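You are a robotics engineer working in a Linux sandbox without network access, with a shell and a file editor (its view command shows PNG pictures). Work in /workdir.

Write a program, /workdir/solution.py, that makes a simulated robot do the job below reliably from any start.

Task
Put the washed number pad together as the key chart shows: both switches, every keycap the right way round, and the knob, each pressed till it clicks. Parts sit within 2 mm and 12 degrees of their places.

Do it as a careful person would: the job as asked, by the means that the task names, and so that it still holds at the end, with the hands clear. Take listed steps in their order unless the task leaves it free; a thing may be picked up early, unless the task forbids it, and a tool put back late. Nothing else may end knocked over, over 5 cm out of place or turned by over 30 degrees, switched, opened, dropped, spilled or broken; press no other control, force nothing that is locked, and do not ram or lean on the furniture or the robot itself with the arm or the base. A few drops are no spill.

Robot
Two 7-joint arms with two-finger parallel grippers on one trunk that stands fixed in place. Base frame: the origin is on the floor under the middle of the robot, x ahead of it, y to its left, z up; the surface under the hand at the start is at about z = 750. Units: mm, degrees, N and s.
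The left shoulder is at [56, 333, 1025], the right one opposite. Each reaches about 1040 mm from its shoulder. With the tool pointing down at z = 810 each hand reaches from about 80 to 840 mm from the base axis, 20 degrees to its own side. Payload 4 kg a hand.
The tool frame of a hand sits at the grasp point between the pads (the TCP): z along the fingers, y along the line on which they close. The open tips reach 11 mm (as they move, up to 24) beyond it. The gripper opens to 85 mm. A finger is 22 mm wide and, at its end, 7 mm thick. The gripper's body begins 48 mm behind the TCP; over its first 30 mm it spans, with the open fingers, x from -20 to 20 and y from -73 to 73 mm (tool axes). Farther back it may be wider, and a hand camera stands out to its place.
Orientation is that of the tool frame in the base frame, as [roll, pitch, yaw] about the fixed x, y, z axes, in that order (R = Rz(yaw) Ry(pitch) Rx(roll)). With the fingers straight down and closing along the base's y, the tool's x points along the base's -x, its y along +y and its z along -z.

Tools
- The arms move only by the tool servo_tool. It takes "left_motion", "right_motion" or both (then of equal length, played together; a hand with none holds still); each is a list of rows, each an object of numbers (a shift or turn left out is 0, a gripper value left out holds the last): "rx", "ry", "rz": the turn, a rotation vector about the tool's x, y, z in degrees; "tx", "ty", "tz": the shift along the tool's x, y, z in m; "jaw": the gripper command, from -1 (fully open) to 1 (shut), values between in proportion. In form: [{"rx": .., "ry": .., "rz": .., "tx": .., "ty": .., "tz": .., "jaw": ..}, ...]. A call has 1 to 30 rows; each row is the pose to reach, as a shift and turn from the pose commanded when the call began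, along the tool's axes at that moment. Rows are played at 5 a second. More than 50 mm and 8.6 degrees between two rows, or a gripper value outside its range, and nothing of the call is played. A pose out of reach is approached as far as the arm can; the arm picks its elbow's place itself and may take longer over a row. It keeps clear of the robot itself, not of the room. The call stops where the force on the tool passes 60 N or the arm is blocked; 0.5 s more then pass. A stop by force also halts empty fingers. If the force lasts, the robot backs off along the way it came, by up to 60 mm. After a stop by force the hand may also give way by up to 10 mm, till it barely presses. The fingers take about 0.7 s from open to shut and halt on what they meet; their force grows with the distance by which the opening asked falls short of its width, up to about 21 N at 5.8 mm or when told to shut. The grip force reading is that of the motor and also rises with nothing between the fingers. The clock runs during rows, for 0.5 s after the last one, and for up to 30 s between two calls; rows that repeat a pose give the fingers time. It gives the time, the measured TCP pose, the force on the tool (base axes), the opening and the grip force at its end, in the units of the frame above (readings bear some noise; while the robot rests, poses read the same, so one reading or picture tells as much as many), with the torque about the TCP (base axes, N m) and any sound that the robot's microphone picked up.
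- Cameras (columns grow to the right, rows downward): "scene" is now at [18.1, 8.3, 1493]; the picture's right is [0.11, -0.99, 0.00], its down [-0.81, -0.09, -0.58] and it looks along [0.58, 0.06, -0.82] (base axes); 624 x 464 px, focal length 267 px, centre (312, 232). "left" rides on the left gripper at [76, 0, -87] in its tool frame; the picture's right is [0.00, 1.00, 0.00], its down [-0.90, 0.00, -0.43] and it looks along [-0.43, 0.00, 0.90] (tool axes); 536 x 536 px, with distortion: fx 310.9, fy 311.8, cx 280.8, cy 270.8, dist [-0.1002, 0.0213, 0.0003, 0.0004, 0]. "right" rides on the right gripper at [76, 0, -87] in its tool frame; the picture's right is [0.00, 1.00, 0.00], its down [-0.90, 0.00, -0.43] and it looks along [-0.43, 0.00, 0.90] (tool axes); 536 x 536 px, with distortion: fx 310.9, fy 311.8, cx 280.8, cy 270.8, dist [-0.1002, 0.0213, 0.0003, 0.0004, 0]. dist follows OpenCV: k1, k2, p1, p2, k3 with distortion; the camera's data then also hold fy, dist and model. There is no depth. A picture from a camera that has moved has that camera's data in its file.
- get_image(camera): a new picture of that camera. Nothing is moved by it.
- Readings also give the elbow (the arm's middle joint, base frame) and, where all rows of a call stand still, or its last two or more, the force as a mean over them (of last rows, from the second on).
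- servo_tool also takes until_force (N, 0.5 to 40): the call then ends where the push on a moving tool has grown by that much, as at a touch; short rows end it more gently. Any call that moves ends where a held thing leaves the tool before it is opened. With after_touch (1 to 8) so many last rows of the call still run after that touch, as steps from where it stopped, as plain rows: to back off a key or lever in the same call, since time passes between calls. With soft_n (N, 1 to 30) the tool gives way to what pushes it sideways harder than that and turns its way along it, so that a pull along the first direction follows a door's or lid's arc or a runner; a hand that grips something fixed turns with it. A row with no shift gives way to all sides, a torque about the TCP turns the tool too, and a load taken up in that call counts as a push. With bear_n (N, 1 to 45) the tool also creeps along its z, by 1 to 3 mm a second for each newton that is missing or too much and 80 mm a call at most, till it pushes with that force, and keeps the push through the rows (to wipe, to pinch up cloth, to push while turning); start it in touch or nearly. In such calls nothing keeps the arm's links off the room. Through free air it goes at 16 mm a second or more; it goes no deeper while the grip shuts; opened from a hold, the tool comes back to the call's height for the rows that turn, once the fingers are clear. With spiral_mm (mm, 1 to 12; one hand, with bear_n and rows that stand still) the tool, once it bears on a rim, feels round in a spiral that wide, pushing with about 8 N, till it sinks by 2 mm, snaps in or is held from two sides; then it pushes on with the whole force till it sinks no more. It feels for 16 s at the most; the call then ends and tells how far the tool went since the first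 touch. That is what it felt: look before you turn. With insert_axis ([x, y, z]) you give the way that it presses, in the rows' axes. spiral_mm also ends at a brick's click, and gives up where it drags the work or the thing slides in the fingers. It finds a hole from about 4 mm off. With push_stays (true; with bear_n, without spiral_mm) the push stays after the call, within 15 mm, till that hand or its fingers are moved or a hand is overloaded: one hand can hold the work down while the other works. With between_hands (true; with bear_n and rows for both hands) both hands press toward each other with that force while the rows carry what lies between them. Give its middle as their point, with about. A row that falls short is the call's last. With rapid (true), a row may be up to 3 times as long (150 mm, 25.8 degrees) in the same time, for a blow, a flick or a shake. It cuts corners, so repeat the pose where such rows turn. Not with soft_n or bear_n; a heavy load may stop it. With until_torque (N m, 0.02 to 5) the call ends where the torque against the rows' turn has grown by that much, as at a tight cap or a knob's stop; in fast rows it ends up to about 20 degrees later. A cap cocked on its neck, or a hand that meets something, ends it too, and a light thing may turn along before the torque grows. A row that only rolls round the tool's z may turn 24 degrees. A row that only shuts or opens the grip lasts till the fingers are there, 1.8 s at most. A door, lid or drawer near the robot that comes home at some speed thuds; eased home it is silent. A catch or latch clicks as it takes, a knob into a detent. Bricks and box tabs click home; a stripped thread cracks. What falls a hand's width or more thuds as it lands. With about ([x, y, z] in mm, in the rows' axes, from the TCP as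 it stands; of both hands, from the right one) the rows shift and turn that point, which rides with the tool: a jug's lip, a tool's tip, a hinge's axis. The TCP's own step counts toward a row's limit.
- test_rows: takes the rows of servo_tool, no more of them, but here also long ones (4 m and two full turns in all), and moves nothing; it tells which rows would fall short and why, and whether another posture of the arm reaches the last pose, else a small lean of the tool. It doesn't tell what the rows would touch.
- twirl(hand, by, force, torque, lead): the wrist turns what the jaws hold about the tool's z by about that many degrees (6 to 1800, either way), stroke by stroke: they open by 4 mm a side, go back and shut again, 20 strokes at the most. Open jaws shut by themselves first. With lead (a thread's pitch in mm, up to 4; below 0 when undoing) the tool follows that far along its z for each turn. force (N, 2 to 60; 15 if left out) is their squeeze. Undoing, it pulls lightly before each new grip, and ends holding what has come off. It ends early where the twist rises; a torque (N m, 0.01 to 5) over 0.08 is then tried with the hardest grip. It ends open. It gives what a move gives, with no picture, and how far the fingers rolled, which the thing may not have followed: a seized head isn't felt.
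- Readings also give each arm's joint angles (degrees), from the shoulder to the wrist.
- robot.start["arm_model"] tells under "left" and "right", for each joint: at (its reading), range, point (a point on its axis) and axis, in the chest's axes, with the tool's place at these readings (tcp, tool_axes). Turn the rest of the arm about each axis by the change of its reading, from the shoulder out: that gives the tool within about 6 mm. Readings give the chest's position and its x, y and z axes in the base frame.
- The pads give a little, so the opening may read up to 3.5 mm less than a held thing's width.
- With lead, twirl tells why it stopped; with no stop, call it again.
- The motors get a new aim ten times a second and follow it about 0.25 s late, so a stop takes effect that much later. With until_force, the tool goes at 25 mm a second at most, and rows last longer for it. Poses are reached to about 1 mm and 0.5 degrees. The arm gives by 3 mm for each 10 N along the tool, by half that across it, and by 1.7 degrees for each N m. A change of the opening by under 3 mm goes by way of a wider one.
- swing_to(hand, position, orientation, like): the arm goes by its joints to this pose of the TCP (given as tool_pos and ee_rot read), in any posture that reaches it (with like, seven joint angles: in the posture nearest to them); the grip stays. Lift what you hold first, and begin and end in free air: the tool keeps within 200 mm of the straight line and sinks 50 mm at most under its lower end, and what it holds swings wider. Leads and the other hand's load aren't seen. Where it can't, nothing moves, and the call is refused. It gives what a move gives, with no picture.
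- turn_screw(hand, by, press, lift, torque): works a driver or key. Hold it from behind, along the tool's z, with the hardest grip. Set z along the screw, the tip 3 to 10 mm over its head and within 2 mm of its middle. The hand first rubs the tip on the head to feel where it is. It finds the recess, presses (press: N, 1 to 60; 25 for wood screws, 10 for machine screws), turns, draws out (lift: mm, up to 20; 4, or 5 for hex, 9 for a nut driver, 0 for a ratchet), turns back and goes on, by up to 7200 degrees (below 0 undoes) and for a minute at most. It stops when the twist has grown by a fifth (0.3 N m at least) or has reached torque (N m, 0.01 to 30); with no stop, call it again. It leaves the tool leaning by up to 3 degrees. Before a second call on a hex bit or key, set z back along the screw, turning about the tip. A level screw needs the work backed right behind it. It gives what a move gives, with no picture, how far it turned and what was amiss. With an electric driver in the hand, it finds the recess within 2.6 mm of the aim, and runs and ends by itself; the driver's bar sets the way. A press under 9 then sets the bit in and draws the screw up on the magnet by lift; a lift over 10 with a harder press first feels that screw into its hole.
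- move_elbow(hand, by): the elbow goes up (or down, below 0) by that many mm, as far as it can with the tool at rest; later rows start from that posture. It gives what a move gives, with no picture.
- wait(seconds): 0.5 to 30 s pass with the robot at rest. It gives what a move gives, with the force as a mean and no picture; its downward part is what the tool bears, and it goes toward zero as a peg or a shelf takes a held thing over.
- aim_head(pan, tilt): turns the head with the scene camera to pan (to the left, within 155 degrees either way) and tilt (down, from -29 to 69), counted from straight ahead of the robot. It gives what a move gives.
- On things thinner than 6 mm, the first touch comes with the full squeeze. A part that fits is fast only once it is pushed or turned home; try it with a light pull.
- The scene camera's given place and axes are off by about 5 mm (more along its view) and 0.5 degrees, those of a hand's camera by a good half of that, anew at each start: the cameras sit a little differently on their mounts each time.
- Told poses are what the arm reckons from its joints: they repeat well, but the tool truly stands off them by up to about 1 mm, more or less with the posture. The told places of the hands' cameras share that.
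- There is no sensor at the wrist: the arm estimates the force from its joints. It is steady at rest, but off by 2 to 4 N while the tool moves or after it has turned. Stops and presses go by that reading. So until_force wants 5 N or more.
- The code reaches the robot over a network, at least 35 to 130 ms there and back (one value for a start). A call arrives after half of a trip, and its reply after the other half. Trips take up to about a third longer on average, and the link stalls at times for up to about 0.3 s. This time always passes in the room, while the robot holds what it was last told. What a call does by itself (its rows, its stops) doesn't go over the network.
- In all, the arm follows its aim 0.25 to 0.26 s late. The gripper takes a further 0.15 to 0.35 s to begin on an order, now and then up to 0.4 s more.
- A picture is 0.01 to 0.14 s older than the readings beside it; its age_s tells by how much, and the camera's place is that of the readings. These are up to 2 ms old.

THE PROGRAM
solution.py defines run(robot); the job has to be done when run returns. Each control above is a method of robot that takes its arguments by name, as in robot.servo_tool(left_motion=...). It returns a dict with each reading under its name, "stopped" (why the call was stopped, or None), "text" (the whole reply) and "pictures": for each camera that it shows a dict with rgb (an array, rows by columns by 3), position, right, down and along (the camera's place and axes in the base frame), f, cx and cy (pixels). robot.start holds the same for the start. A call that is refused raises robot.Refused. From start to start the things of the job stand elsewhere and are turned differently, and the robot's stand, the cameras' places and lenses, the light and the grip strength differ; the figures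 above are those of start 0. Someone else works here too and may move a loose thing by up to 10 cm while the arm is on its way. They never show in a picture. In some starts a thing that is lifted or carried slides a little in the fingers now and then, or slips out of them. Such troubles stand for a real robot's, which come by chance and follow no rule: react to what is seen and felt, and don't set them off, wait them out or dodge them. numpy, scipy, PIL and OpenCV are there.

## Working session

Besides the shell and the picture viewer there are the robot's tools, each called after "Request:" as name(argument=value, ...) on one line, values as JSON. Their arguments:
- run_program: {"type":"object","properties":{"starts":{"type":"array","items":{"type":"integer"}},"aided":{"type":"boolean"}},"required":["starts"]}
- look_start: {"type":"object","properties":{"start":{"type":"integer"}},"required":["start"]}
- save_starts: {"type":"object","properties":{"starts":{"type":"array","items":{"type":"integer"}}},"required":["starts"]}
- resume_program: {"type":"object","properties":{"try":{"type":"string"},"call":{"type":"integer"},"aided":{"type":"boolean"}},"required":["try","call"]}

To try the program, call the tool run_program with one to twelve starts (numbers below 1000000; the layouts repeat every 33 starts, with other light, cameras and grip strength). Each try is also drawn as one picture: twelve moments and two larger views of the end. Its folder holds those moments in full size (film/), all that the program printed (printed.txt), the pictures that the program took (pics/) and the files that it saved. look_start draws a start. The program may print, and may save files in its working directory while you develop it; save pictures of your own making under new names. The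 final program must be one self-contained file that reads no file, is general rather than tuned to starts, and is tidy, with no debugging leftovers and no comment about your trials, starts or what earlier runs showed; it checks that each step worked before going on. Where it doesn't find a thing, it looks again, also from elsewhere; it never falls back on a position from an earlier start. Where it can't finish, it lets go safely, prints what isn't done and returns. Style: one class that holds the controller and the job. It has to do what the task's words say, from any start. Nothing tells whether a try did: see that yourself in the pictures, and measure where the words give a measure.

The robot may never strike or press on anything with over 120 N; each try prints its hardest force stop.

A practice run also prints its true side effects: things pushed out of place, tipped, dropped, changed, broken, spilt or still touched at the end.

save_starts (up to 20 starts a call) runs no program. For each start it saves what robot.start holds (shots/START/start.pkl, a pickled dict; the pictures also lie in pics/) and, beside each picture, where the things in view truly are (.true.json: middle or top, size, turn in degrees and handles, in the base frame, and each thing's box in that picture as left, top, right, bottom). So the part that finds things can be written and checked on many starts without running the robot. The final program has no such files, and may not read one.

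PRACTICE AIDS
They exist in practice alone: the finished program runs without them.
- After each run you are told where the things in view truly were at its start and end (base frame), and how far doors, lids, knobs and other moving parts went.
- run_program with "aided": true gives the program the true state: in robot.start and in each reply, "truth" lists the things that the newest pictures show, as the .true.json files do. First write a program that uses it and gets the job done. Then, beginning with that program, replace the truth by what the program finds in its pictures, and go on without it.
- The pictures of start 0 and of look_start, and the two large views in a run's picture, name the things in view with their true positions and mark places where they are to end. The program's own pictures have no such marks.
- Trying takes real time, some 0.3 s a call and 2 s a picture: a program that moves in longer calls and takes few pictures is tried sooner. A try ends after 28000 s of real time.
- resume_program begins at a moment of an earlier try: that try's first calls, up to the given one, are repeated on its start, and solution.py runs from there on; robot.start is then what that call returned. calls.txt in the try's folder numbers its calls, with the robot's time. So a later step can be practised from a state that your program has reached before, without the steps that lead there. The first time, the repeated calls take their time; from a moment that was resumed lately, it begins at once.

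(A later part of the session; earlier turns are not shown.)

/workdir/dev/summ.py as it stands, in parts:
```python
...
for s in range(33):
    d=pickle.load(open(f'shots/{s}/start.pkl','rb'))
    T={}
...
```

View /workdir/runs/003_start12/pics/000_right.png

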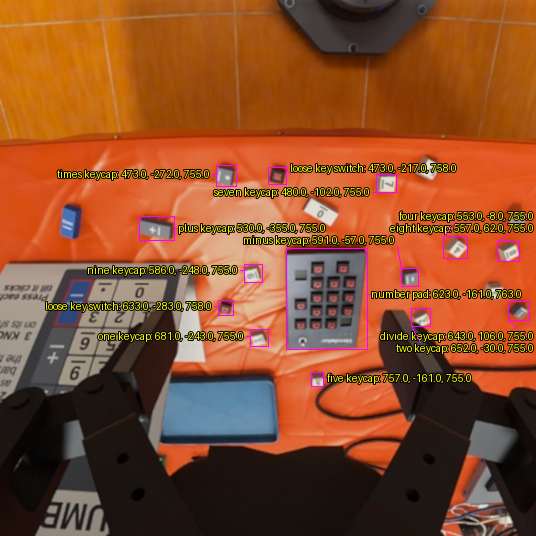

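```bash
cd /workdir; cat > dev/summ2.py <<'E'
import json,pickle,numpy as np,cv2
img=np.full((1000,1700,3),255,np.uint8)
mind=[]
for s in range(33):
    d=pickle.load(open(f'shots/{s}/start.pkl','rb'))
    t=json.load(open(f'shots/{s}/pics/000_scene.true.json'))['things']
    pad=t[0]
    P=np.array([x['centre'][:2] for x in t[1:]])
    D=np.linalg.norm(P[:,None]-P[None],axis=2)+np.eye(len(P))*999
    pc=d['pictures']
    print(s,round(D.min()),[ (pc[c]['f'],pc[c].get('fy'),pc[c]['cx'],pc[c]['cy'],pc[c]['rgb'].shape[:2]) for c in pc],pc['right']['dist'],[x['yaw'] for x in t[1:3]])
    for x in t:
        p=np.array(x['centre'])-pad['centre']
        u,v=int(850-p[1]*2),int(500-p[0]*2)
        cv2.putText(img,x['name'][:3],(u,v),0,0.4,(0,0,255) if 'loose' in x['name'] else (0,0,0))
cv2.rectangle(img,(850-92,500-136),(850+92,500+136),(0,0,0))
cv2.imwrite('v/a.png',img)
E
python3 dev/summ2.py
```

```text
0 40 [(267.1, None, 312.0, 232.0, (464, 624)), (310.9, 311.8, 280.8, 270.8, (536, 536)), (310.9, 311.8, 280.8, 270.8, (536, 536))] [-0.1002  0.0213  0.0003  0.0004  0.    ] [-72.0, -88.0]
1 43 [(322.5, None, 312.0, 232.0, (464, 624)), (310.9, 311.8, 280.8, 270.8, (536, 536)), (310.9, 311.8, 280.8, 270.8, (536, 536))] [-0.1002  0.0213  0.0003  0.0004  0.    ] [-82.0, -78.0]
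2 45 [(245.9, None, 312.0, 232.0, (464, 624)), (310.9, 311.8, 280.8, 270.8, (536, 536)), (310.9, 311.8, 280.8, 270.8, (536, 536))] [-0.1002  0.0213  0.0003  0.0004  0.    ] [153.0, -76.0]
3 44 [(292.1, None, 312.0, 232.0, (464, 624)), (310.9, 311.8, 280.8, 270.8, (536, 536)), (310.9, 311.8, 280.8, 270.8, (536, 536))] [-0.1002  0.0213  0.0003  0.0004  0.    ] [-74.0, -75.0]
4 36 [(245.6, None, 312.0, 232.0, (464, 624)), (310.9, 311.8, 280.8, 270.8, (536, 536)), (310.9, 311.8, 280.8, 270.8, (536, 536))] [-0.1002  0.0213  0.0003  0.0004  0.    ] [-91.0, -80.0]
5 37 [(322.2, None, 312.0, 232.0, (464, 624)), (310.9, 311.8, 280.8, 270.8, (536, 536)), (310.9, 311.8, 280.8, 270.8, (536, 536))] [-0.1002  0.0213  0.0003  0.0004  0.    ] [-104.0, -63.0]
6 43 [(263.6, None, 312.0, 232.0, (464, 624)), (310.9, 311.8, 280.8, 270.8, (536, 536)), (310.9, 311.8, 280.8, 270.8, (536, 536))] [-0.1002  0.0213  0.0003  0.0004  0.    ] [-95.0, -69.0]
7 38 [(304.3, None, 312.0, 232.0, (464, 624)), (310.9, 311.8, 280.8, 270.8, (536, 536)), (310.9, 311.8, 280.8, 270.8, (536, 536))] [-0.1002  0.0213  0.0003  0.0004  0.    ] [-76.0, -120.0]
8 42 [(274.8, None, 312.0, 232.0, (464, 624)), (310.9, 311.8, 280.8, 270.8, (536, 536)), (310.9, 311.8, 280.8, 270.8, (536, 536))] [-0.1002  0.0213  0.0003  0.0004  0.    ] [-75.0, -84.0]
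9 39 [(240.7, None, 312.0, 232.0, (464, 624)), (310.9, 311.8, 280.8, 270.8, (536, 536)), (310.9, 311.8, 280.8, 270.8, (536, 536))] [-0.1002  0.0213  0.0003  0.0004  0.    ] [-62.0, -98.0]
10 50 [(261.4, None, 312.0, 232.0, (464, 624)), (310.9, 311.8, 280.8, 270.8, (536, 536)), (310.9, 311.8, 280.8, 270.8, (536, 536))] [-0.1002  0.0213  0.0003  0.0004  0.    ] [-61.0, -107.0]
11 35 [(292.2, None, 312.0, 232.0, (464, 624)), (310.9, 311.8, 280.8, 270.8, (536, 536)), (310.9, 311.8, 280.8, 270.8, (536, 536))] [-0.1002  0.0213  0.0003  0.0004  0.    ] [-97.0, -96.0]
12 44 [(290.4, None, 312.0, 232.0, (464, 624)), (310.9, 311.8, 280.8, 270.8, (536, 536)), (310.9, 311.8, 280.8, 270.8, (536, 536))] [-0.1002  0.0213  0.0003  0.0004  0.    ] [-109.0, -103.0]
13 37 [(262.8, None, 312.0, 232.0, (464, 624)), (310.9, 311.8, 280.8, 270.8, (536, 536)), (310.9, 311.8, 280.8, 270.8, (536, 536))] [-0.1002  0.0213  0.0003  0.0004  0.    ] [-129.0, 164.0]
14 51 [(272.2, None, 312.0, 232.0, (464, 624)), (310.9, 311.8, 280.8, 270.8, (536, 536)), (310.9, 311.8, 280.8, 270.8, (536, 536))] [-0.1002  0.0213  0.0003  0.0004  0.    ] [67.0, -23.0]
15 43 [(279.2, None, 312.0, 232.0, (464, 624)), (310.9, 311.8, 280.8, 270.8, (536, 536)), (310.9, 311.8, 280.8, 270.8, (536, 536))] [-0.1002  0.0213  0.0003  0.0004  0.    ] [-74.0, -117.0]
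16 41 [(278.9, None, 312.0, 232.0, (464, 624)), (310.9, 311.8, 280.8, 270.8, (536, 536)), (310.9, 311.8, 280.8, 270.8, (536, 536))] [-0.1002  0.0213  0.0003  0.0004  0.    ] [-73.0, -82.0]
17 45 [(265.7, None, 312.0, 232.0, (464, 624)), (310.9, 311.8, 280.8, 270.8, (536, 536)), (310.9, 311.8, 280.8, 270.8, (536, 536))] [-0.1002  0.0213  0.0003  0.0004  0.    ] [-78.0, -79.0]
18 40 [(281.6, None, 312.0, 232.0, (464, 624)), (310.9, 311.8, 280.8, 270.8, (536, 536)), (310.9, 311.8, 280.8, 270.8, (536, 536))] [-0.1002  0.0213  0.0003  0.0004  0.    ] [-91.0, -88.0]
19 37 [(255.8, None, 312.0, 232.0, (464, 624)), (310.9, 311.8, 280.8, 270.8, (536, 536)), (310.9, 311.8, 280.8, 270.8, (536, 536))] [-0.1002  0.0213  0.0003  0.0004  0.    ] [-93.0, -66.0]
20 40 [(273.3, None, 312.0, 232.0, (464, 624)), (310.9, 311.8, 280.8, 270.8, (536, 536)), (310.9, 311.8, 280.8, 270.8, (536, 536))] [-0.1002  0.0213  0.0003  0.0004  0.    ] [-108.0, -85.0]
21 41 [(238.5, None, 312.0, 232.0, (464, 624)), (310.9, 311.8, 280.8, 270.8, (536, 536)), (310.9, 311.8, 280.8, 270.8, (536, 536))] [-0.1002  0.0213  0.0003  0.0004  0.    ] [-61.0, 13.0]
22 40 [(282.7, None, 312.0, 232.0, (464, 624)), (310.9, 311.8, 280.8, 270.8, (536, 536)), (310.9, 311.8, 280.8, 270.8, (536, 536))] [-0.1002  0.0213  0.0003  0.0004  0.    ] [-89.0, -68.0]
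23 40 [(320.7, None, 312.0, 232.0, (464, 624)), (310.9, 311.8, 280.8, 270.8, (536, 536)), (310.9, 311.8, 280.8, 270.8, (536, 536))] [-0.1002  0.0213  0.0003  0.0004  0.    ] [-84.0, -102.0]
24 37 [(289.2, None, 312.0, 232.0, (464, 624)), (310.9, 311.8, 280.8, 270.8, (536, 536)), (310.9, 311.8, 280.8, 270.8, (536, 536))] [-0.1002  0.0213  0.0003  0.0004  0.    ] [-61.0, -127.0]
25 40 [(232.6, None, 312.0, 232.0, (464, 624)), (310.9, 311.8, 280.8, 270.8, (536, 536)), (310.9, 311.8, 280.8, 270.8, (536, 536))] [-0.1002  0.0213  0.0003  0.0004  0.    ] [-109.0, 156.0]
26 38 [(266.6, None, 312.0, 232.0, (464, 624)), (310.9, 311.8, 280.8, 270.8, (536, 536)), (310.9, 311.8, 280.8, 270.8, (536, 536))] [-0.1002  0.0213  0.0003  0.0004  0.    ] [-77.0, -94.0]
27 42 [(252.0, None, 312.0, 232.0, (464, 624)), (310.9, 311.8, 280.8, 270.8, (536, 536)), (310.9, 311.8, 280.8, 270.8, (536, 536))] [-0.1002  0.0213  0.0003  0.0004  0.    ] [-98.0, -91.0]
28 44 [(259.5, None, 312.0, 232.0, (464, 624)), (310.9, 311.8, 280.8, 270.8, (536, 536)), (310.9, 311.8, 280.8, 270.8, (536, 536))] [-0.1002  0.0213  0.0003  0.0004  0.    ] [-103.0, -119.0]
29 38 [(268.5, None, 312.0, 232.0, (464, 624)), (310.9, 311.8, 280.8, 270.8, (536, 536)), (310.9, 311.8, 280.8, 270.8, (536, 536))] [-0.1002  0.0213  0.0003  0.0004  0.    ] [-57.0, -67.0]
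30 46 [(245.7, None, 312.0, 232.0, (464, 624)), (310.9, 311.8, 280.8, 270.8, (536, 536)), (310.9, 311.8, 280.8, 270.8, (536, 536))] [-0.1002  0.0213  0.0003  0.0004  0.    ] [-103.0, -79.0]
31 36 [(253.2, None, 312.0, 232.0, (464, 624)), (310.9, 311.8, 280.8, 270.8, (536, 536)), (310.9, 311.8, 280.8, 270.8, (536, 536))] [-0.1002  0.0213  0.0003  0.0004  0.    ] [-56.0, -91.0]
32 44 [(308.2, None, 312.0, 232.0, (464, 624)), (310.9, 311.8, 280.8, 270.8, (536, 536)), (310.9, 311.8, 280.8, 270.8, (536, 536))] [-0.1002  0.0213  0.0003  0.0004  0.    ] [-89.0, -77.0]
```

View /workdir/v/a.png

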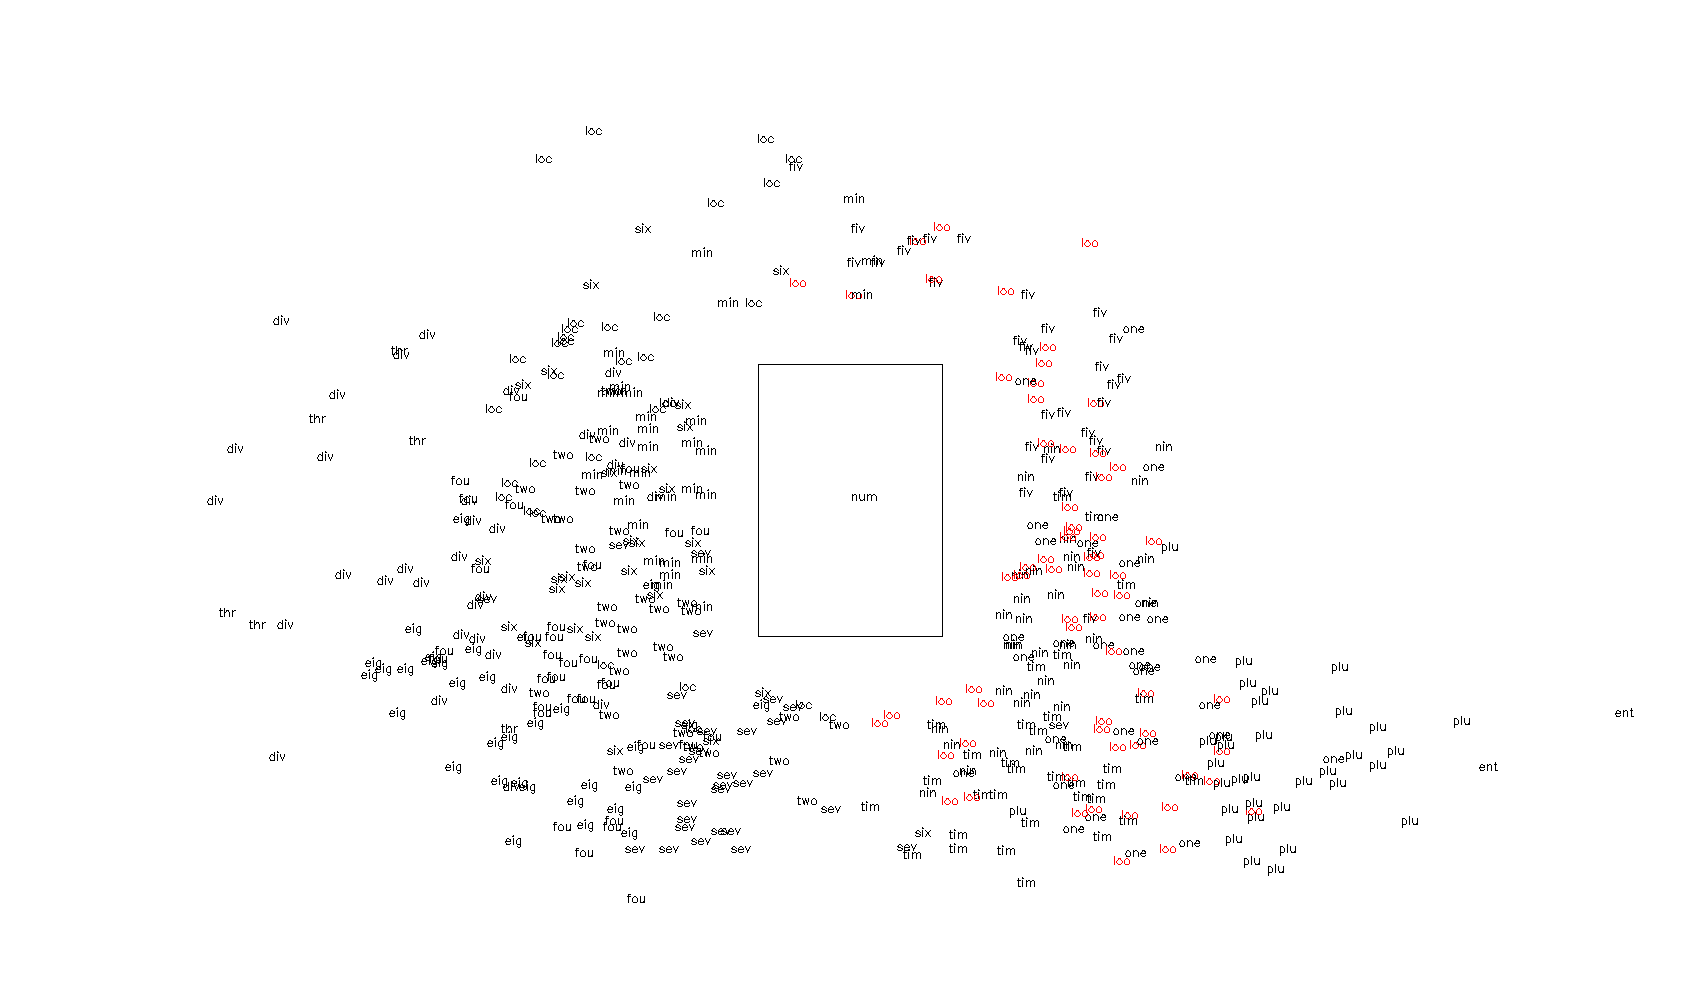

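```bash
cd /workdir; cat > dev/lib0.py <<'E'
import numpy as np, pickle, time
from scipy.spatial.transform import Rotation as Rot

def down(yaw, tilt=0):
    return Rot.from_euler('z', yaw, degrees=True).as_matrix() @ np.diag([-1., 1., -1.]) @ Rot.from_euler('y', tilt, degrees=True).as_matrix()

class X:
    def __init__(s, robot):
        s.r = robot; s.st = robot.start; s.log = []
    def pose(s, h):
        return np.array(s.st[h+'_tool_pos']), Rot.from_euler('xyz', s.st[h+'_ee_rot'], degrees=True).as_matrix()
    def move(s, h, p=None, R=None, w=None, step=40, hold=0, **kw):
        while True:
            p0, R0 = s.pose(h)
            p = p0 if p is None else np.array(p, float)
            R = R0 if R is None else R
            d = R0.T @ (p - p0); rv = Rot.from_matrix(R0.T @ R).as_rotvec(degrees=True)
            n = int(max(1, np.ceil(np.linalg.norm(d)/step), np.ceil(np.linalg.norm(rv)/8)))
            rows = []
            for i in list(range(1, n+1)) + [n]*hold:
                a = i/n
                row = dict(zip(['tx','ty','tz','rx','ry','rz'], map(float, list(d*a/1000)+list(rv*a))))
                if w is not None: row['jaw'] = float(np.clip(1-2*w/85, -1, 1))
                rows.append(row)
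            s.st = s.r.servo_tool(**{h+'_motion': rows[:30]}, **kw)
            if len(rows) <= 30 or s.st['stopped']: return s.st
    def rel(s, h, rows, **kw):
        s.st = s.r.servo_tool(**{h+'_motion': rows}, **kw); return s.st
    def jaw(s, h, w):
        return s.rel(h, [{'jaw': float(np.clip(1-2*w/85, -1, 1))}])
    def pic(s, c, tag=''):
        r = s.r.get_image(camera=c)
        d = {k: v for k, v in r.items() if k != 'pictures'}
        d['pic'] = dict(r['pictures'][c]); d['cam'] = c; d['tag'] = tag
        d['st'] = {k: v for k, v in s.st.items() if k != 'pictures'}
        s.log.append(d); return d
    def say(s, h, t=''):
        st = s.st
        print(t, st['time_s'], st[h+'_tool_pos'], st[h+'_ee_rot'], 'F', st[h+'_wrist_force'], 'w', st[h+'_width'], st[h+'_finger_force'], st['stopped'], [l for l in st['text'].split('\n') if not l.startswith(('left_','right_','chest','head','time_s'))])
    def save(s):
        pickle.dump(s.log, open('log.pkl', 'wb'))
E
cat dev/lib0.py - > solution.py <<'E'
def run(robot):
    x = X(robot)
    print(robot.start.get('truth'))
    t=time.time()
    r = x.move('right', [330,-450,1080], down(0))
    print(time.time()-t, r.keys(), r['text'], r['pictures'].keys())
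    x.pic('scene')
    print(x.log[-1].keys(), x.log[-1]['text'], x.log[-1].get('truth'))
    x.move('right', [400,-230,1000], down(0,-35)); x.say('right'); x.pic('right')
    x.move('right', [420,-230,960], down(0,-50)); x.say('right'); x.pic('right')
    x.move('right', [330,-450,1080], down(0))
    for z in [950,880,830]:
        x.move('left', [585,46,z], down(0)); x.say('left'); x.pic('left')
    print(x.st['text'])
    x.jaw('left',18); x.say('left'); x.pic('left')
    x.jaw('left',0); x.say('left'); x.pic('left')
    x.jaw('left',85)
    for yaw in [45,90,135,180]:
        x.move('left', [585,46,850], down(yaw)); x.say('left'); x.pic('left'); print(x.st['left_joint angles'])
    x.move('left', [585,46,850], down(90))
    x.move('left', [460,170,830], down(0)); x.say('left'); x.pic('left');print(x.log[-1].get('truth'))
    x.move('left', [520,320,830], down(0)); x.say('left'); x.pic('left');print(x.log[-1].get('truth'))
    x.move('left', [620,200,830], down(0)); x.say('left'); x.pic('left')
    x.save()
E
```

```text
(no output)
```

Request:
run_program(starts=[0], aided=true)

```text
start 0: the program ran to its end; ended at 38 s after 33 calls; force stops 0; side effects: none; picture: runs/004_start0/film.png
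truly, at the start (base frame, mm): number pad middle [585.0, 46.0, 763.0], turned -87.0 degrees; loose key switch middle [642.0, -42.0, 758.0], turned -72.0 degrees; loose key switch middle [536.0, -85.0, 758.0], turned -88.0 degrees; lock keycap middle [629.0, 229.0, 755.0], turned 150.0 degrees; divide keycap middle [647.0, 169.0, 755.0], turned -57.0 degrees; times keycap middle [436.0, -23.0, 755.0], turned 116.0 degrees; minus keycap middle [596.0, 181.0, 755.0], turned -80.0 degrees; seven keycap middle [420.0, 134.0, 755.0], turned -76.0 degrees; eight keycap middle [496.0, 291.0, 755.0], turned 84.0 degrees; nine keycap middle [486.0, -40.0, 755.0], turned -171.0 degrees; plus keycap middle [430.0, -165.0, 755.0], turned 18.0 degrees; four keycap middle [420.0, 195.0, 755.0], turned -82.0 degrees; five keycap middle [587.0, -58.0, 755.0], turned -79.0 degrees; six keycap middle [458.0, 168.0, 755.0], turned -165.0 degrees; one keycap middle [425.0, -71.0, 755.0], turned 49.0 degrees; two keycap middle [498.0, 167.0, 755.0], turned 53.0 degrees
truly, at the end (base frame, mm): number pad middle [585.0, 46.0, 763.0], turned -87.0 degrees; loose key switch middle [642.0, -42.0, 758.0], turned -72.0 degrees; loose key switch middle [536.0, -85.0, 758.0], turned -88.0 degrees; lock keycap middle [629.0, 229.0, 755.0], turned 150.0 degrees; divide keycap middle [647.0, 169.0, 755.0], turned -57.0 degrees; times keycap middle [436.0, -23.0, 755.0], turned 116.0 degrees; minus keycap middle [596.0, 181.0, 755.0], turned -80.0 degrees; seven keycap middle [420.0, 134.0, 755.0], turned -76.0 degrees; eight keycap middle [496.0, 291.0, 755.0], turned 84.0 degrees; nine keycap middle [486.0, -40.0, 755.0], turned -171.0 degrees; plus keycap middle [430.0, -165.0, 755.0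], turned 18.0 degrees; four keycap middle [420.0, 195.0, 755.0], turned -82.0 degrees; five keycap middle [587.0, -58.0, 755.0], turned -79.0 degrees; six keycap middle [458.0, 168.0, 755.0], turned -165.0 degrees; one keycap middle [425.0, -71.0, 755.0], turned 49.0 degrees; two keycap middle [498.0, 167.0, 755.0], turned 53.0 degrees
85.1 0.1 None ["left joints allow a turn about the tool's z of: [50.0, -360.0]"]
[{'name': 'number pad', 'centre': [585.0, 46.0, 763.0], 'size': [92.0, 136.0, 26.0], 'yaw': -87.0, 'tilt': 0, 'foot_top_z': [750.0, 776.0]}, {'name': 'loose key switch', 'centre': [642.0, -42.0, 758.0], 'size': [15.0, 15.0, 15.0], 'yaw': -72.0, 'tilt': 0, 'foot_top_z': [750.0, 765.0]}, {'name': 'loose key switch', 'centre': [536.0, -85.0, 758.0], 'size': [15.0, 15.0, 15.0], 'yaw': -88.0, 'tilt': 0, 'foot_top_z': [750.0, 765.0]}, {'name': 'lock keycap', 'centre': [629.0, 229.0, 755.0], 'size': [18.0, 18.0, 10.0], 'yaw': 150.0, 'tilt': 0, 'foot_top_z': [750.0, 760.0]}, {'name': 'divide keycap', 'centre': [647.0, 169.0, 755.0], 'size': [18.0, 18.0, 10.0], 'yaw': -57.0, 'tilt': 0, 'foot_top_z': [750.0, 760.0]}, {'name': 'times keycap', 'centre': [436.0, -23.0, 755.0], 'size': [18.0, 18.0, 10.0], 'yaw': 116.0, 'tilt': 0, 'foot_top_z': [750.0, 760.0]}, {'name': 'minus keycap', 'centre': [596.0, 181.0, 755.0], 'size': [18.0, 18.0, 10.0], 'yaw': -80.0, 'tilt': 0, 'foot_top_z': [750.0, 760.0]}, {'name': 'seven keycap', 'centre': [420.0, 134.0, 755.0], 'size': [18.0, 18.0, 10.0], 'yaw': -76.0, 'tilt': 0, 'foot_top_z': [750.0, 760.0]}, {'name': 'eight keycap', 'centre': [496.0, 291.0, 755.0], 'size': [18.0, 18.0, 10.0], 'yaw': 84.0, 'tilt': 0, 'foot_top_z': [750.0, 760.0]}, {'name': 'nine keycap', 'centre': [486.0, -40.0, 755.0], 'size': [18.0, 18.0, 10.0], 'yaw': -171.0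, 'tilt': 0, 'foot_top_z': [750.0, 760.0]}, {'name': 'plus keycap', 'centre': [430.0, -165.0, 755.0], 'size': [18.0, 37.0, 10.0], 'yaw': 18.0, 'tilt': 0, 'foot_top_z': [750.0, 760.0]}, {'name': 'four keycap', 'centre': [420.0, 195.0, 755.0], 'size': [18.0, 18.0, 10.0], 'yaw': -82.0, 'tilt': 0, 'foot_top_z': [750.0, 760.0]}, {'name': 'five keycap', 'centre': [587.0, -58.0, 755.0], 'size': [18.0, 18.0, 10.0], 'yaw': -79.0, 'tilt': 0, 'foot_top_z': [750.0, 760.0]}, {'name': 'six keycap', 'centre': [458.0, 168.0, 755.0], 'size': [18.0, 18.0, 10.0], 'yaw': -165.0, 'tilt': 0, 'foot_top_z': [750.0, 760.0]}, {'name': 'one keycap', 'centre': [425.0, -71.0, 755.0], 'size': [18.0, 18.0, 10.0], 'yaw': 49.0, 'tilt': 0, 'foot_top_z': [750.0, 760.0]}, {'name': 'two keycap', 'centre': [498.0, 167.0, 755.0], 'size': [18.0, 18.0, 10.0], 'yaw': 53.0, 'tilt': 0, 'foot_top_z': [750.0, 760.0]}]
 38.2 [619.9, 199.3, 829.3] [179.8, -0.3, -179.9] F [0.6, 1.6, 0.2] w 85.1 0.1 None ["left joints allow a turn about the tool's z of: [50.0, -360.0]"]
```

```bash
cd /workdir; ls runs/004_start0 runs/004_start0/*/; cat runs/004_start0/calls.txt | cut -c1-150; grep -v "^\[{" runs/004_start0/printed.txt | cut -c1-700
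```

```text
runs/004_start0:
calls.txt
film
film.png
log.pkl
pics
printed.txt
solution.py

runs/004_start0/film/:
00_0s.png
01_4s.png
02_4s.png
03_11s.png
04_16s.png
05_16s.png
06_23s.png
07_23s.png
08_29s.png
09_35s.png
10_35s.png
11_38s.png

runs/004_start0/pics/:
000_left.json
000_left.png
000_right.json
000_right.png
000_scene.json
000_scene.png
002_scene.json
002_scene.png
004_right.json
004_right.png
006_right.json
006_right.png
010_left.json
010_left.png
012_left.json
012_left.png
014_left.json
014_left.png
017_left.json
017_left.png
019_left.json
019_left.png
023_left.json
023_left.png
025_left.json
025_left.png
027_left.json
027_left.png
030_left.json
030_left.png
034_left.json
034_left.png
036_left.json
036_left.png
038_left.json
038_left.png
1 3.6 s servo_tool
2 3.7 s get_image
3 5.9 s servo_tool
4 6.0 s get_image
5 7.7 s servo_tool
6 7.8 s get_image
7 11.0 s servo_tool
8 13.7 s servo_tool
9 13.8 s get_image
10 14.8 s servo_tool
11 15.0 s get_image
12 16.0 s servo_tool
13 16.1 s get_image
14 17.7 s servo_tool
15 17.8 s get_image
16 19.1 s servo_tool
17 19.2 s get_image
18 21.0 s servo_tool
19 22.8 s servo_tool
20 22.9 s get_image
21 24.7 s servo_tool
22 24.9 s get_image
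23 26.7 s servo_tool
24 26.8 s get_image
25 28.6 s servo_tool
26 28.7 s get_image
27 31.8 s servo_tool
28 34.8 s servo_tool
29 34.9 s get_image
30 36.5 s servo_tool
31 36.6 s get_image
32 38.2 s servo_tool
33 38.3 s get_image
2.2985293865203857 dict_keys(['stopped', 'text', 'time_s', 'left_tool_pos', 'left_ee_rot', 'left_wrist_force', 'left_wrist_torque', 'left_width', 'left_finger_force', 'left_joint angles', 'left_elbow', 'right_tool_pos', 'right_ee_rot', 'right_wrist_force', 'right_wrist_torque', 'right_width', 'right_finger_force', 'right_joint angles', 'right_elbow', "right joints allow a turn about the tool's z of", 'chest position', 'chest axes', 'head pan, tilt', 'truth', 'pictures']) time_s: 3.6
left_tool_pos: [430.1, 333.4, 1073.4]
left_ee_rot: [179.9, 0.2, -179.9]
left_wrist_force: [-1.1, 0.2, 0.1]
left_wrist_torque: [-0.07, -0.13, -0.03]
left_width: 85.1
left_finger_force: 0.0
left_joint angles: [-54.9, 36.3, -94.7, 90.9, 36.4, 92.0, 140.5]
left_elbow: [190.1, 537.0, 1368.1]
right_tool_pos: [330.6, -450.3, 1079.7]
right_ee_rot: [179.8, 0.0, -179.9]
right_wrist_force: [0.2, 3.4, -0.8]
right_wrist_torque: [-0.49, 0.16, -0.03]
right_width: 85.1
right_finger_force: 0.0
right_joint angles: [71.3, -22.9, 70.2, 103.6, 21.4, 84.8, 175.5]
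right_elbow: [17.9, -482.8, 1414.9]
right joints allow a turn about the tool's z of: [360.0, -40.0]
chest position: [0.0, 0.0, 1024.8]
chest axes: [[1.0, 0.0, 0.0], [0.0, 1.0, 0.0], [0.0, 0.0, 1.0]]
head pan, tilt: [6.4, 54.6] dict_keys([])
dict_keys(['stopped', 'text', 'taken', 'truth', 'pic', 'cam', 'tag', 'st']) taken [{'name': 'number pad', 'centre': [585.0, 46.0, 763.0], 'size': [92.0, 136.0, 26.0], 'yaw': -87.0, 'tilt': 0, 'foot_top_z': [750.0, 776.0]}, {'name': 'loose key switch', 'centre': [642.0, -42.0, 758.0], 'size': [15.0, 15.0, 15.0], 'yaw': -72.0, 'tilt': 0, 'foot_top_z': [750.0, 765.0]}, {'name': 'loose key switch', 'centre': [536.0, -85.0, 758.0], 'size': [15.0, 15.0, 15.0], 'yaw': -88.0, 'tilt': 0, 'foot_top_z': [750.0, 765.0]}, {'name': 'lock keycap', 'centre': [629.0, 229.0, 755.0], 'size': [18.0, 18.0, 10.0], 'yaw': 150.0, 'tilt': 0, 'foot_top_z': [750.0, 760.0]}, {'name': 'divide keycap', 'centre': [647.0, 
 5.9 [399.6, -230.1, 999.4] [-179.6, 34.9, 179.8] F [0.3, 0.0, -0.8] w 85.1 0.0 None ["right joints allow a turn about the tool's z of: [360.0, -70.0]"]
 7.7 [412.1, -230.3, 976.2] [-179.8, 44.0, -179.7] F [3.1, 0.0, -1.5] w 85.1 0.0 None ['right hand out of reach, approached as far as the arm can: row 2 (row 2: joint 4 at its end (1 is at the shoulder); short by 18.0 mm and 6.0 degrees)', "right joints allow a turn about the tool's z of: [240.0, -110.0]"]
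 13.7 [585.2, 45.8, 949.7] [-179.9, -0.2, -180.0] F [-1.7, 0.0, 0.0] w 85.1 0.0 None ["left joints allow a turn about the tool's z of: [50.0, -330.0]"]
 14.8 [585.3, 46.1, 880.6] [179.9, 0.2, -180.0] F [-0.7, 0.3, -0.6] w 85.1 0.1 None ["left joints allow a turn about the tool's z of: [60.0, -350.0]"]
 16.0 [584.2, 45.7, 829.2] [179.9, 0.2, -180.0] F [-1.4, 0.9, -0.3] w 85.1 0.0 None ["left joints allow a turn about the tool's z of: [60.0, -360.0]"]
time_s: 16.0
left_tool_pos: [584.2, 45.7, 829.2]
left_ee_rot: [179.9, 0.2, -180.0]
left_wrist_force: [-1.4, 0.9, -0.3]
left_wrist_torque: [-0.06, -0.3, -0.06]
left_width: 85.1
left_finger_force: 0.0
left_joint angles: [3.5, 64.8, -61.9, 68.2, 55.5, 76.2, 118.9]
left_elbow: [438.1, 315.0, 1208.9]
right_tool_pos: [329.8, -449.9, 1079.7]
right_ee_rot: [179.8, -0.1, 179.9]
right_wrist_force: [0.5, 0.7, -1.0]
right_wrist_torque: [-0.25, 0.19, -0.09]
right_width: 85.1
right_finger_force: 0.1
right_joint angles: [78.1, -30.0, 67.6, 103.6, 27.3, 89.0, 165.9]
right_elbow: [27.0, -533.0, 1392.0]
left joints allow a turn about the tool's z of: [60.0, -360.0]
chest position: [0.0, 0.0, 1024.8]
chest axes: [[1.0, 0.0, 0.0], [0.0, 1.0, 0.0], [0.0, 0.0, 1.0]]
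head pan, tilt: [6.4, 54.6]
 17.7 [584.0, 46.1, 829.9] [179.9, 0.2, -180.0] F [0.0, 0.4, -0.1] w 18.5 0.0 None ["left joints allow a turn about the tool's z of: [60.0, -360.0]"]
 19.1 [584.0, 46.1, 829.9] [179.9, 0.2, -180.0] F [-0.1, 0.0, -0.1] w 0.0 15.4 None ["left joints allow a turn about the tool's z of: [60.0, -360.0]"]
 22.8 [585.4, 45.4, 850.1] [179.9, -0.2, -134.9] F [-1.4, -0.1, 0.1] w 85.1 0.1 None ["left joints allow a turn about the tool's z of: [100.0, -310.0]"]
[5.6, 60.4, -55.0, 66.4, 47.3, 75.0, 78.3]
 24.7 [585.0, 46.4, 850.1] [179.9, -0.2, -89.8] F [-1.7, 0.0, 0.3] w 85.1 0.0 None ["left joints allow a turn about the tool's z of: [150.0, -270.0]"]
[8.0, 57.2, -46.5, 66.9, 39.9, 71.3, 37.2]
 26.7 [585.5, 46.5, 849.2] [180.0, 0.0, -45.3] F [-2.9, -0.2, 2.0] w 85.1 0.1 None ["left joints allow a turn about the tool's z of: [190.0, -220.0]"]
[11.3, 54.6, -37.5, 67.2, 32.3, 68.2, -3.2]
 28.6 [584.2, 45.6, 850.3] [-179.8, 0.1, 0.3] F [-3.7, -0.2, 0.7] w 85.1 0.1 None ["left joints allow a turn about the tool's z of: [240.0, -170.0]"]
[16.2, 51.8, -26.1, 67.3, 22.4, 65.9, -43.1]
 34.8 [460.1, 170.5, 830.5] [-179.8, 0.1, 179.7] F [-0.5, -0.1, 0.8] w 85.1 0.0 None ["left joints allow a turn about the tool's z of: [80.0, -360.0]"]
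 36.5 [519.8, 320.0, 829.8] [-180.0, -0.2, -179.9] F [-1.4, 0.2, 0.7] w 85.1 0.1 None ["left joints allow a turn about the tool's z of: [50.0, -360.0]"]
 38.2 [619.9, 199.3, 829.3] [179.8, -0.3, -179.9] F [0.6, 1.6, 0.2] w 85.1 0.1 None ["left joints allow a turn about the tool's z of: [50.0, -360.0]"]
```

```bash
cd /workdir; cat > dev/mos.py <<'E'
import cv2,numpy as np,sys
# usage: mos.py cols scale files...
cols=int(sys.argv[1]); sc=float(sys.argv[2])
ims=[]
for f in sys.argv[3:]:
    i=cv2.imread(f)
    if 'scene' not in f and i.shape[:2]==(536,536): i=i[::-1,::-1]
    i=cv2.resize(i,None,fx=sc,fy=sc,interpolation=cv2.INTER_CUBIC if sc>1 else cv2.INTER_AREA)
    cv2.putText(i,f.split('/')[-1],(3,14),0,0.5,(0,255,255))
    ims.append(i)
H=max(i.shape[0] for i in ims);W=max(i.shape[1] for i in ims)
ims=[cv2.copyMakeBorder(i,0,H-i.shape[0],0,W-i.shape[1],0) for i in ims]
while len(ims)%cols: ims.append(ims[0]*0)
cv2.imwrite('/workdir/v/a.png',np.vstack([np.hstack(ims[i:i+cols]) for i in range(0,len(ims),cols)]))
E
cd runs/004_start0/pics; python3 /workdir/dev/mos.py 3 1.25 004_right.png 012_left.png 014_left.png 017_left.png 019_left.png 027_left.png 034_left.png 036_left.png 038_left.png
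```

```text
(no output)
```

View /workdir/v/a.png

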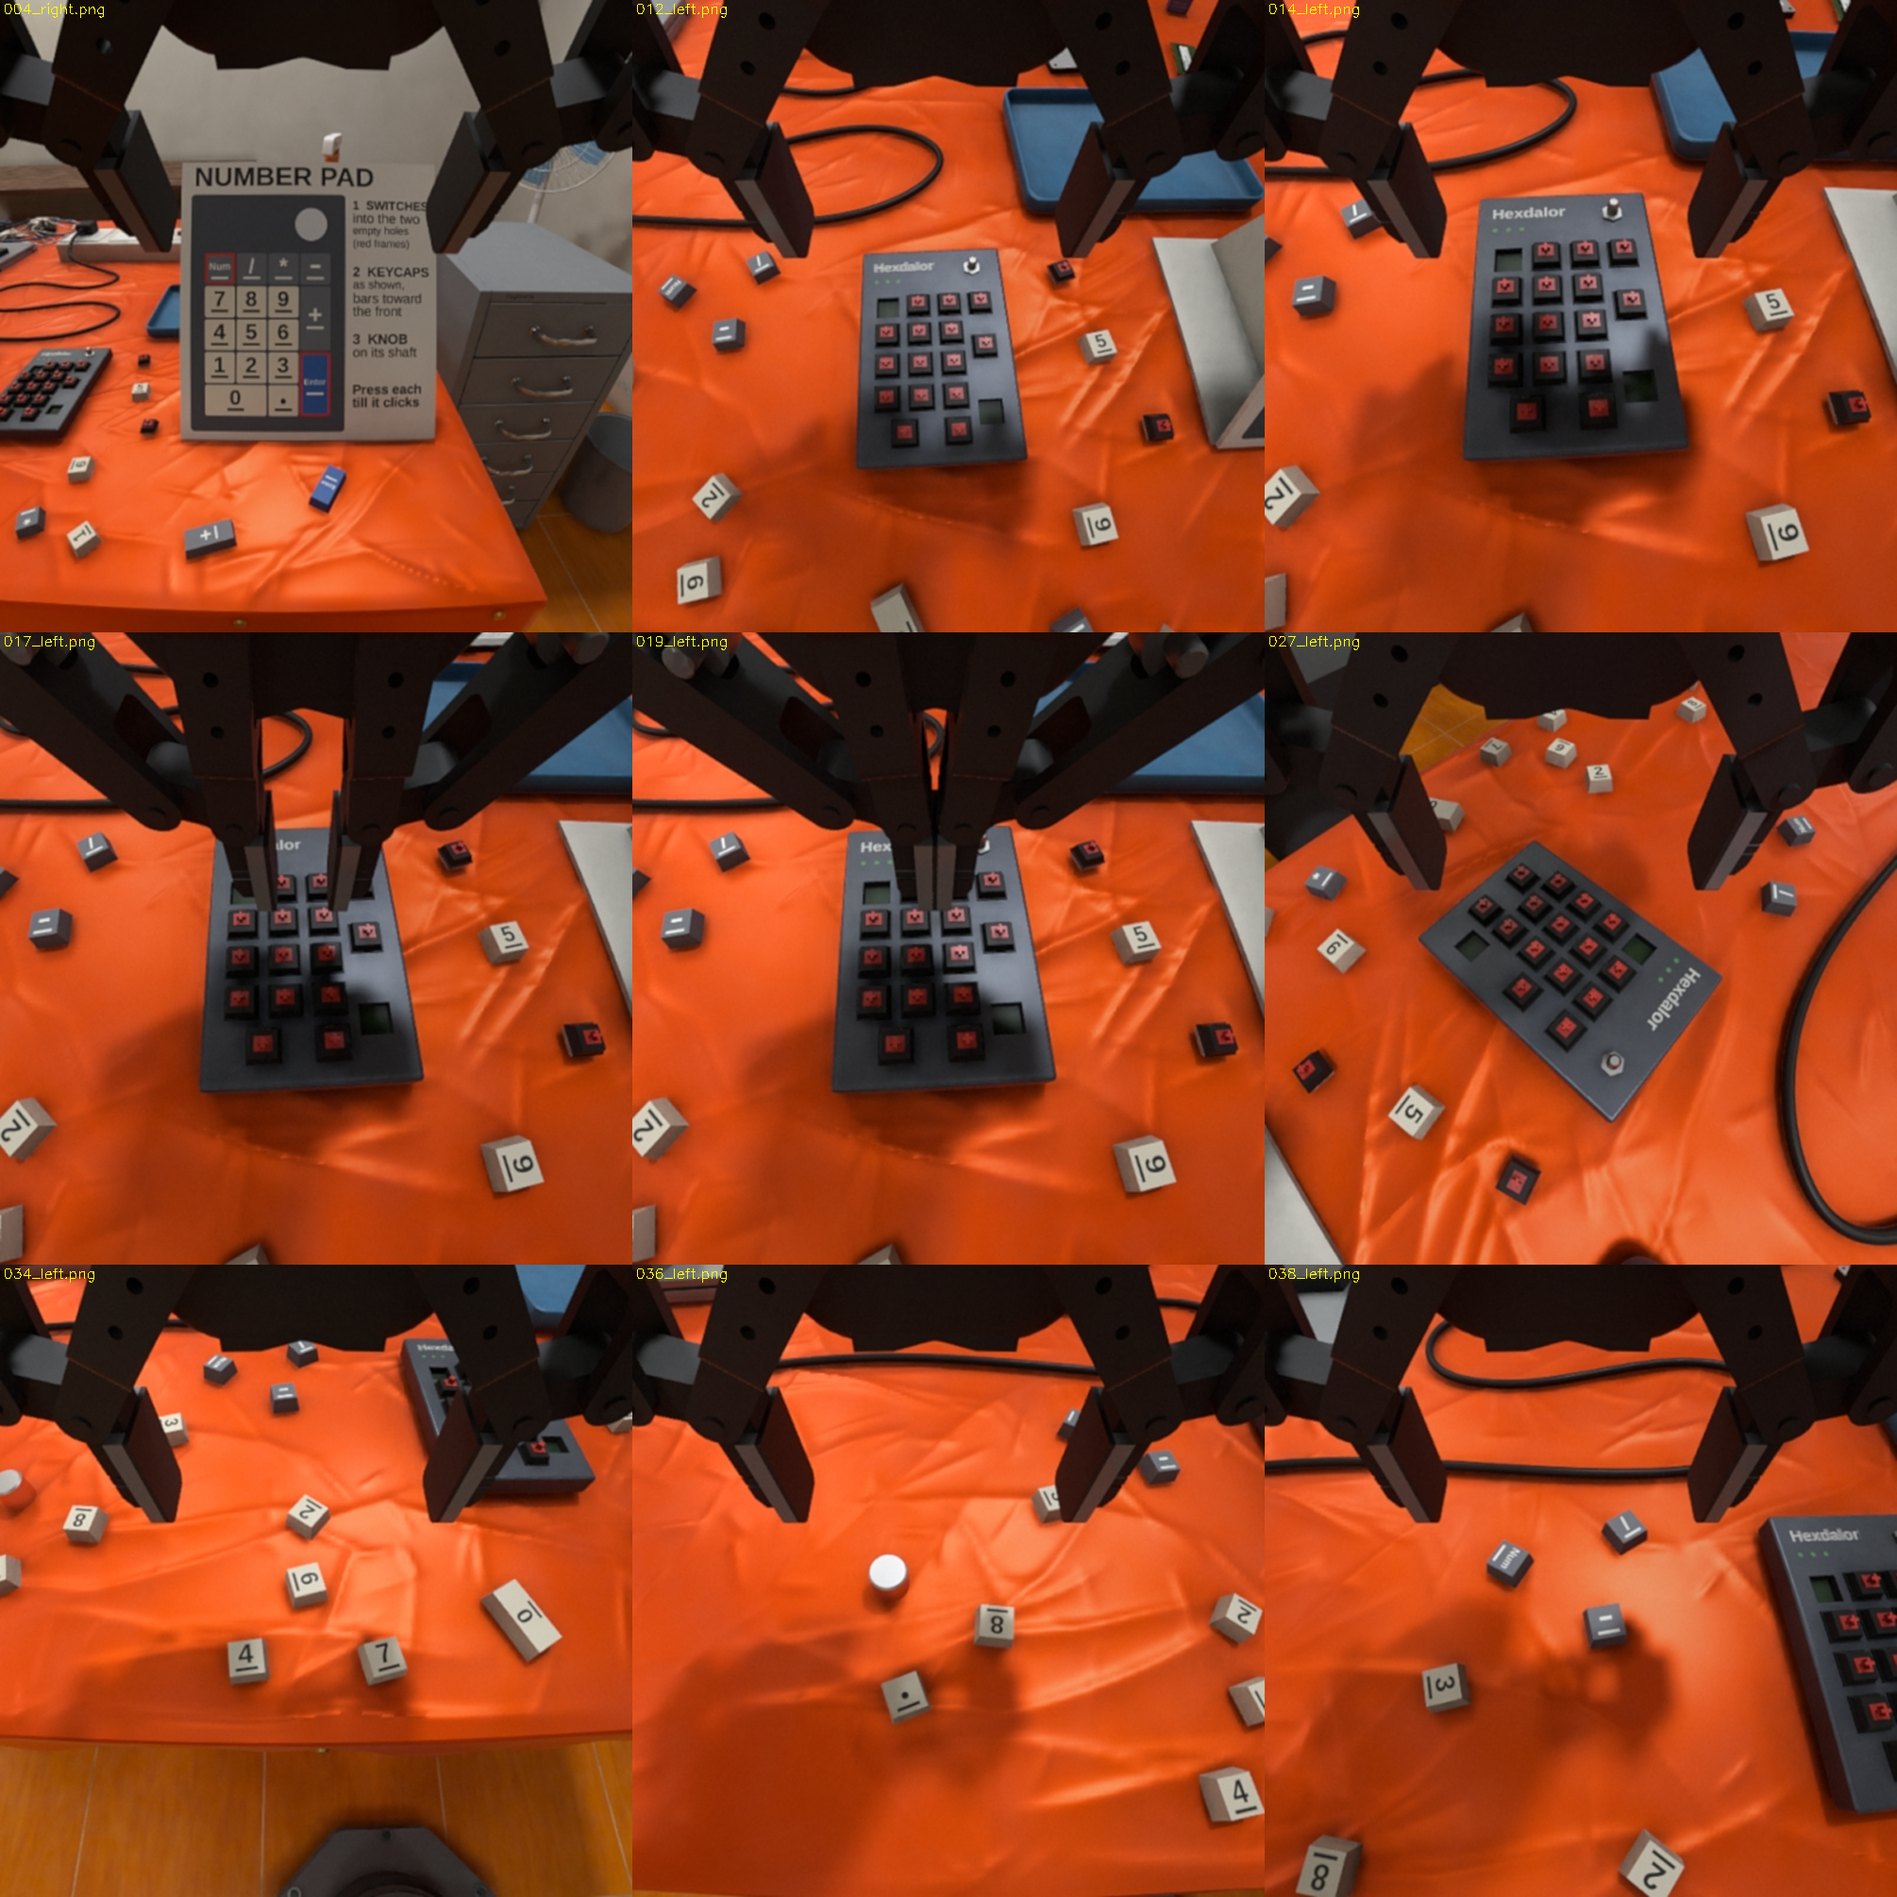

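View /workdir/runs/004_start0/film.png

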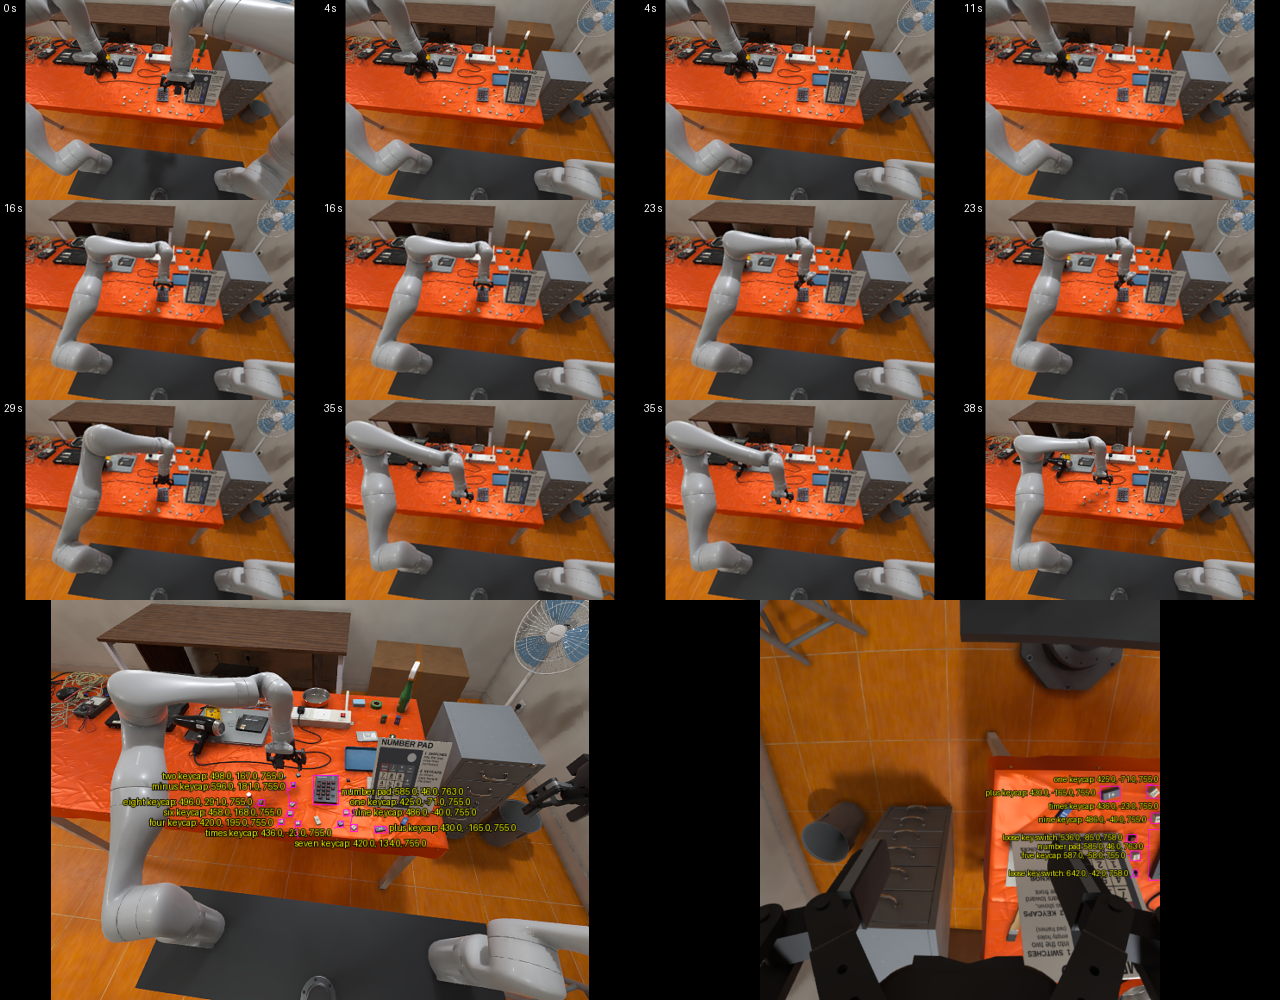

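```bash
cd /workdir; cat dev/lib0.py - > solution.py <<'E'
def run(robot):
    x = X(robot)
    r = x.move('right', [330,-450,1080], down(0))
    h='left'
    def look(t, yaw, tilt, dist, off=12):
        R = down(yaw, tilt)
        a=np.radians(25.5-off)
        ax = R @ np.array([-np.sin(a),0,np.cos(a)])
        cam = np.array(t) - ax*dist
        p = cam - R @ np.array([76,0,-87.])
        x.move(h, p, R, hold=1); x.say(h); x.pic(h, str((t,yaw,tilt)))
    x.move(h,[560,46,900],down(0))
    for yaw,tilt in [(0,0),(0,-30),(90,-30),(90,0),(180,0),(180,-30),(180,15),(45,15),(0,15)]:
        look([585,46,765],yaw,tilt,165 if tilt<0 else 130)
    look([562,10,765],0,10,100)
    look([625,40,770],0,10,100)
    look([640,20,775],60,-25,150)
    x.move(h,[536,-60,860],down(60))
    look([536,-85,758],60,-30,150)
    look([536,-85,758],60,10,105)
    x.move(h,[536,-60,860],down(60))
    x.move(h,[500,300,860],down(60))
    look([530,368,758],0,-30,150)
    look([530,368,758],0,10,105)
    look([530,368,758],90,-30,150)
    look([496,291,755],90,-35,155)
    look([496,291,755],0,10,105)
    x.move(h,[500,300,860],down(60))
    x.save()
E
```

```text
(no output)
```

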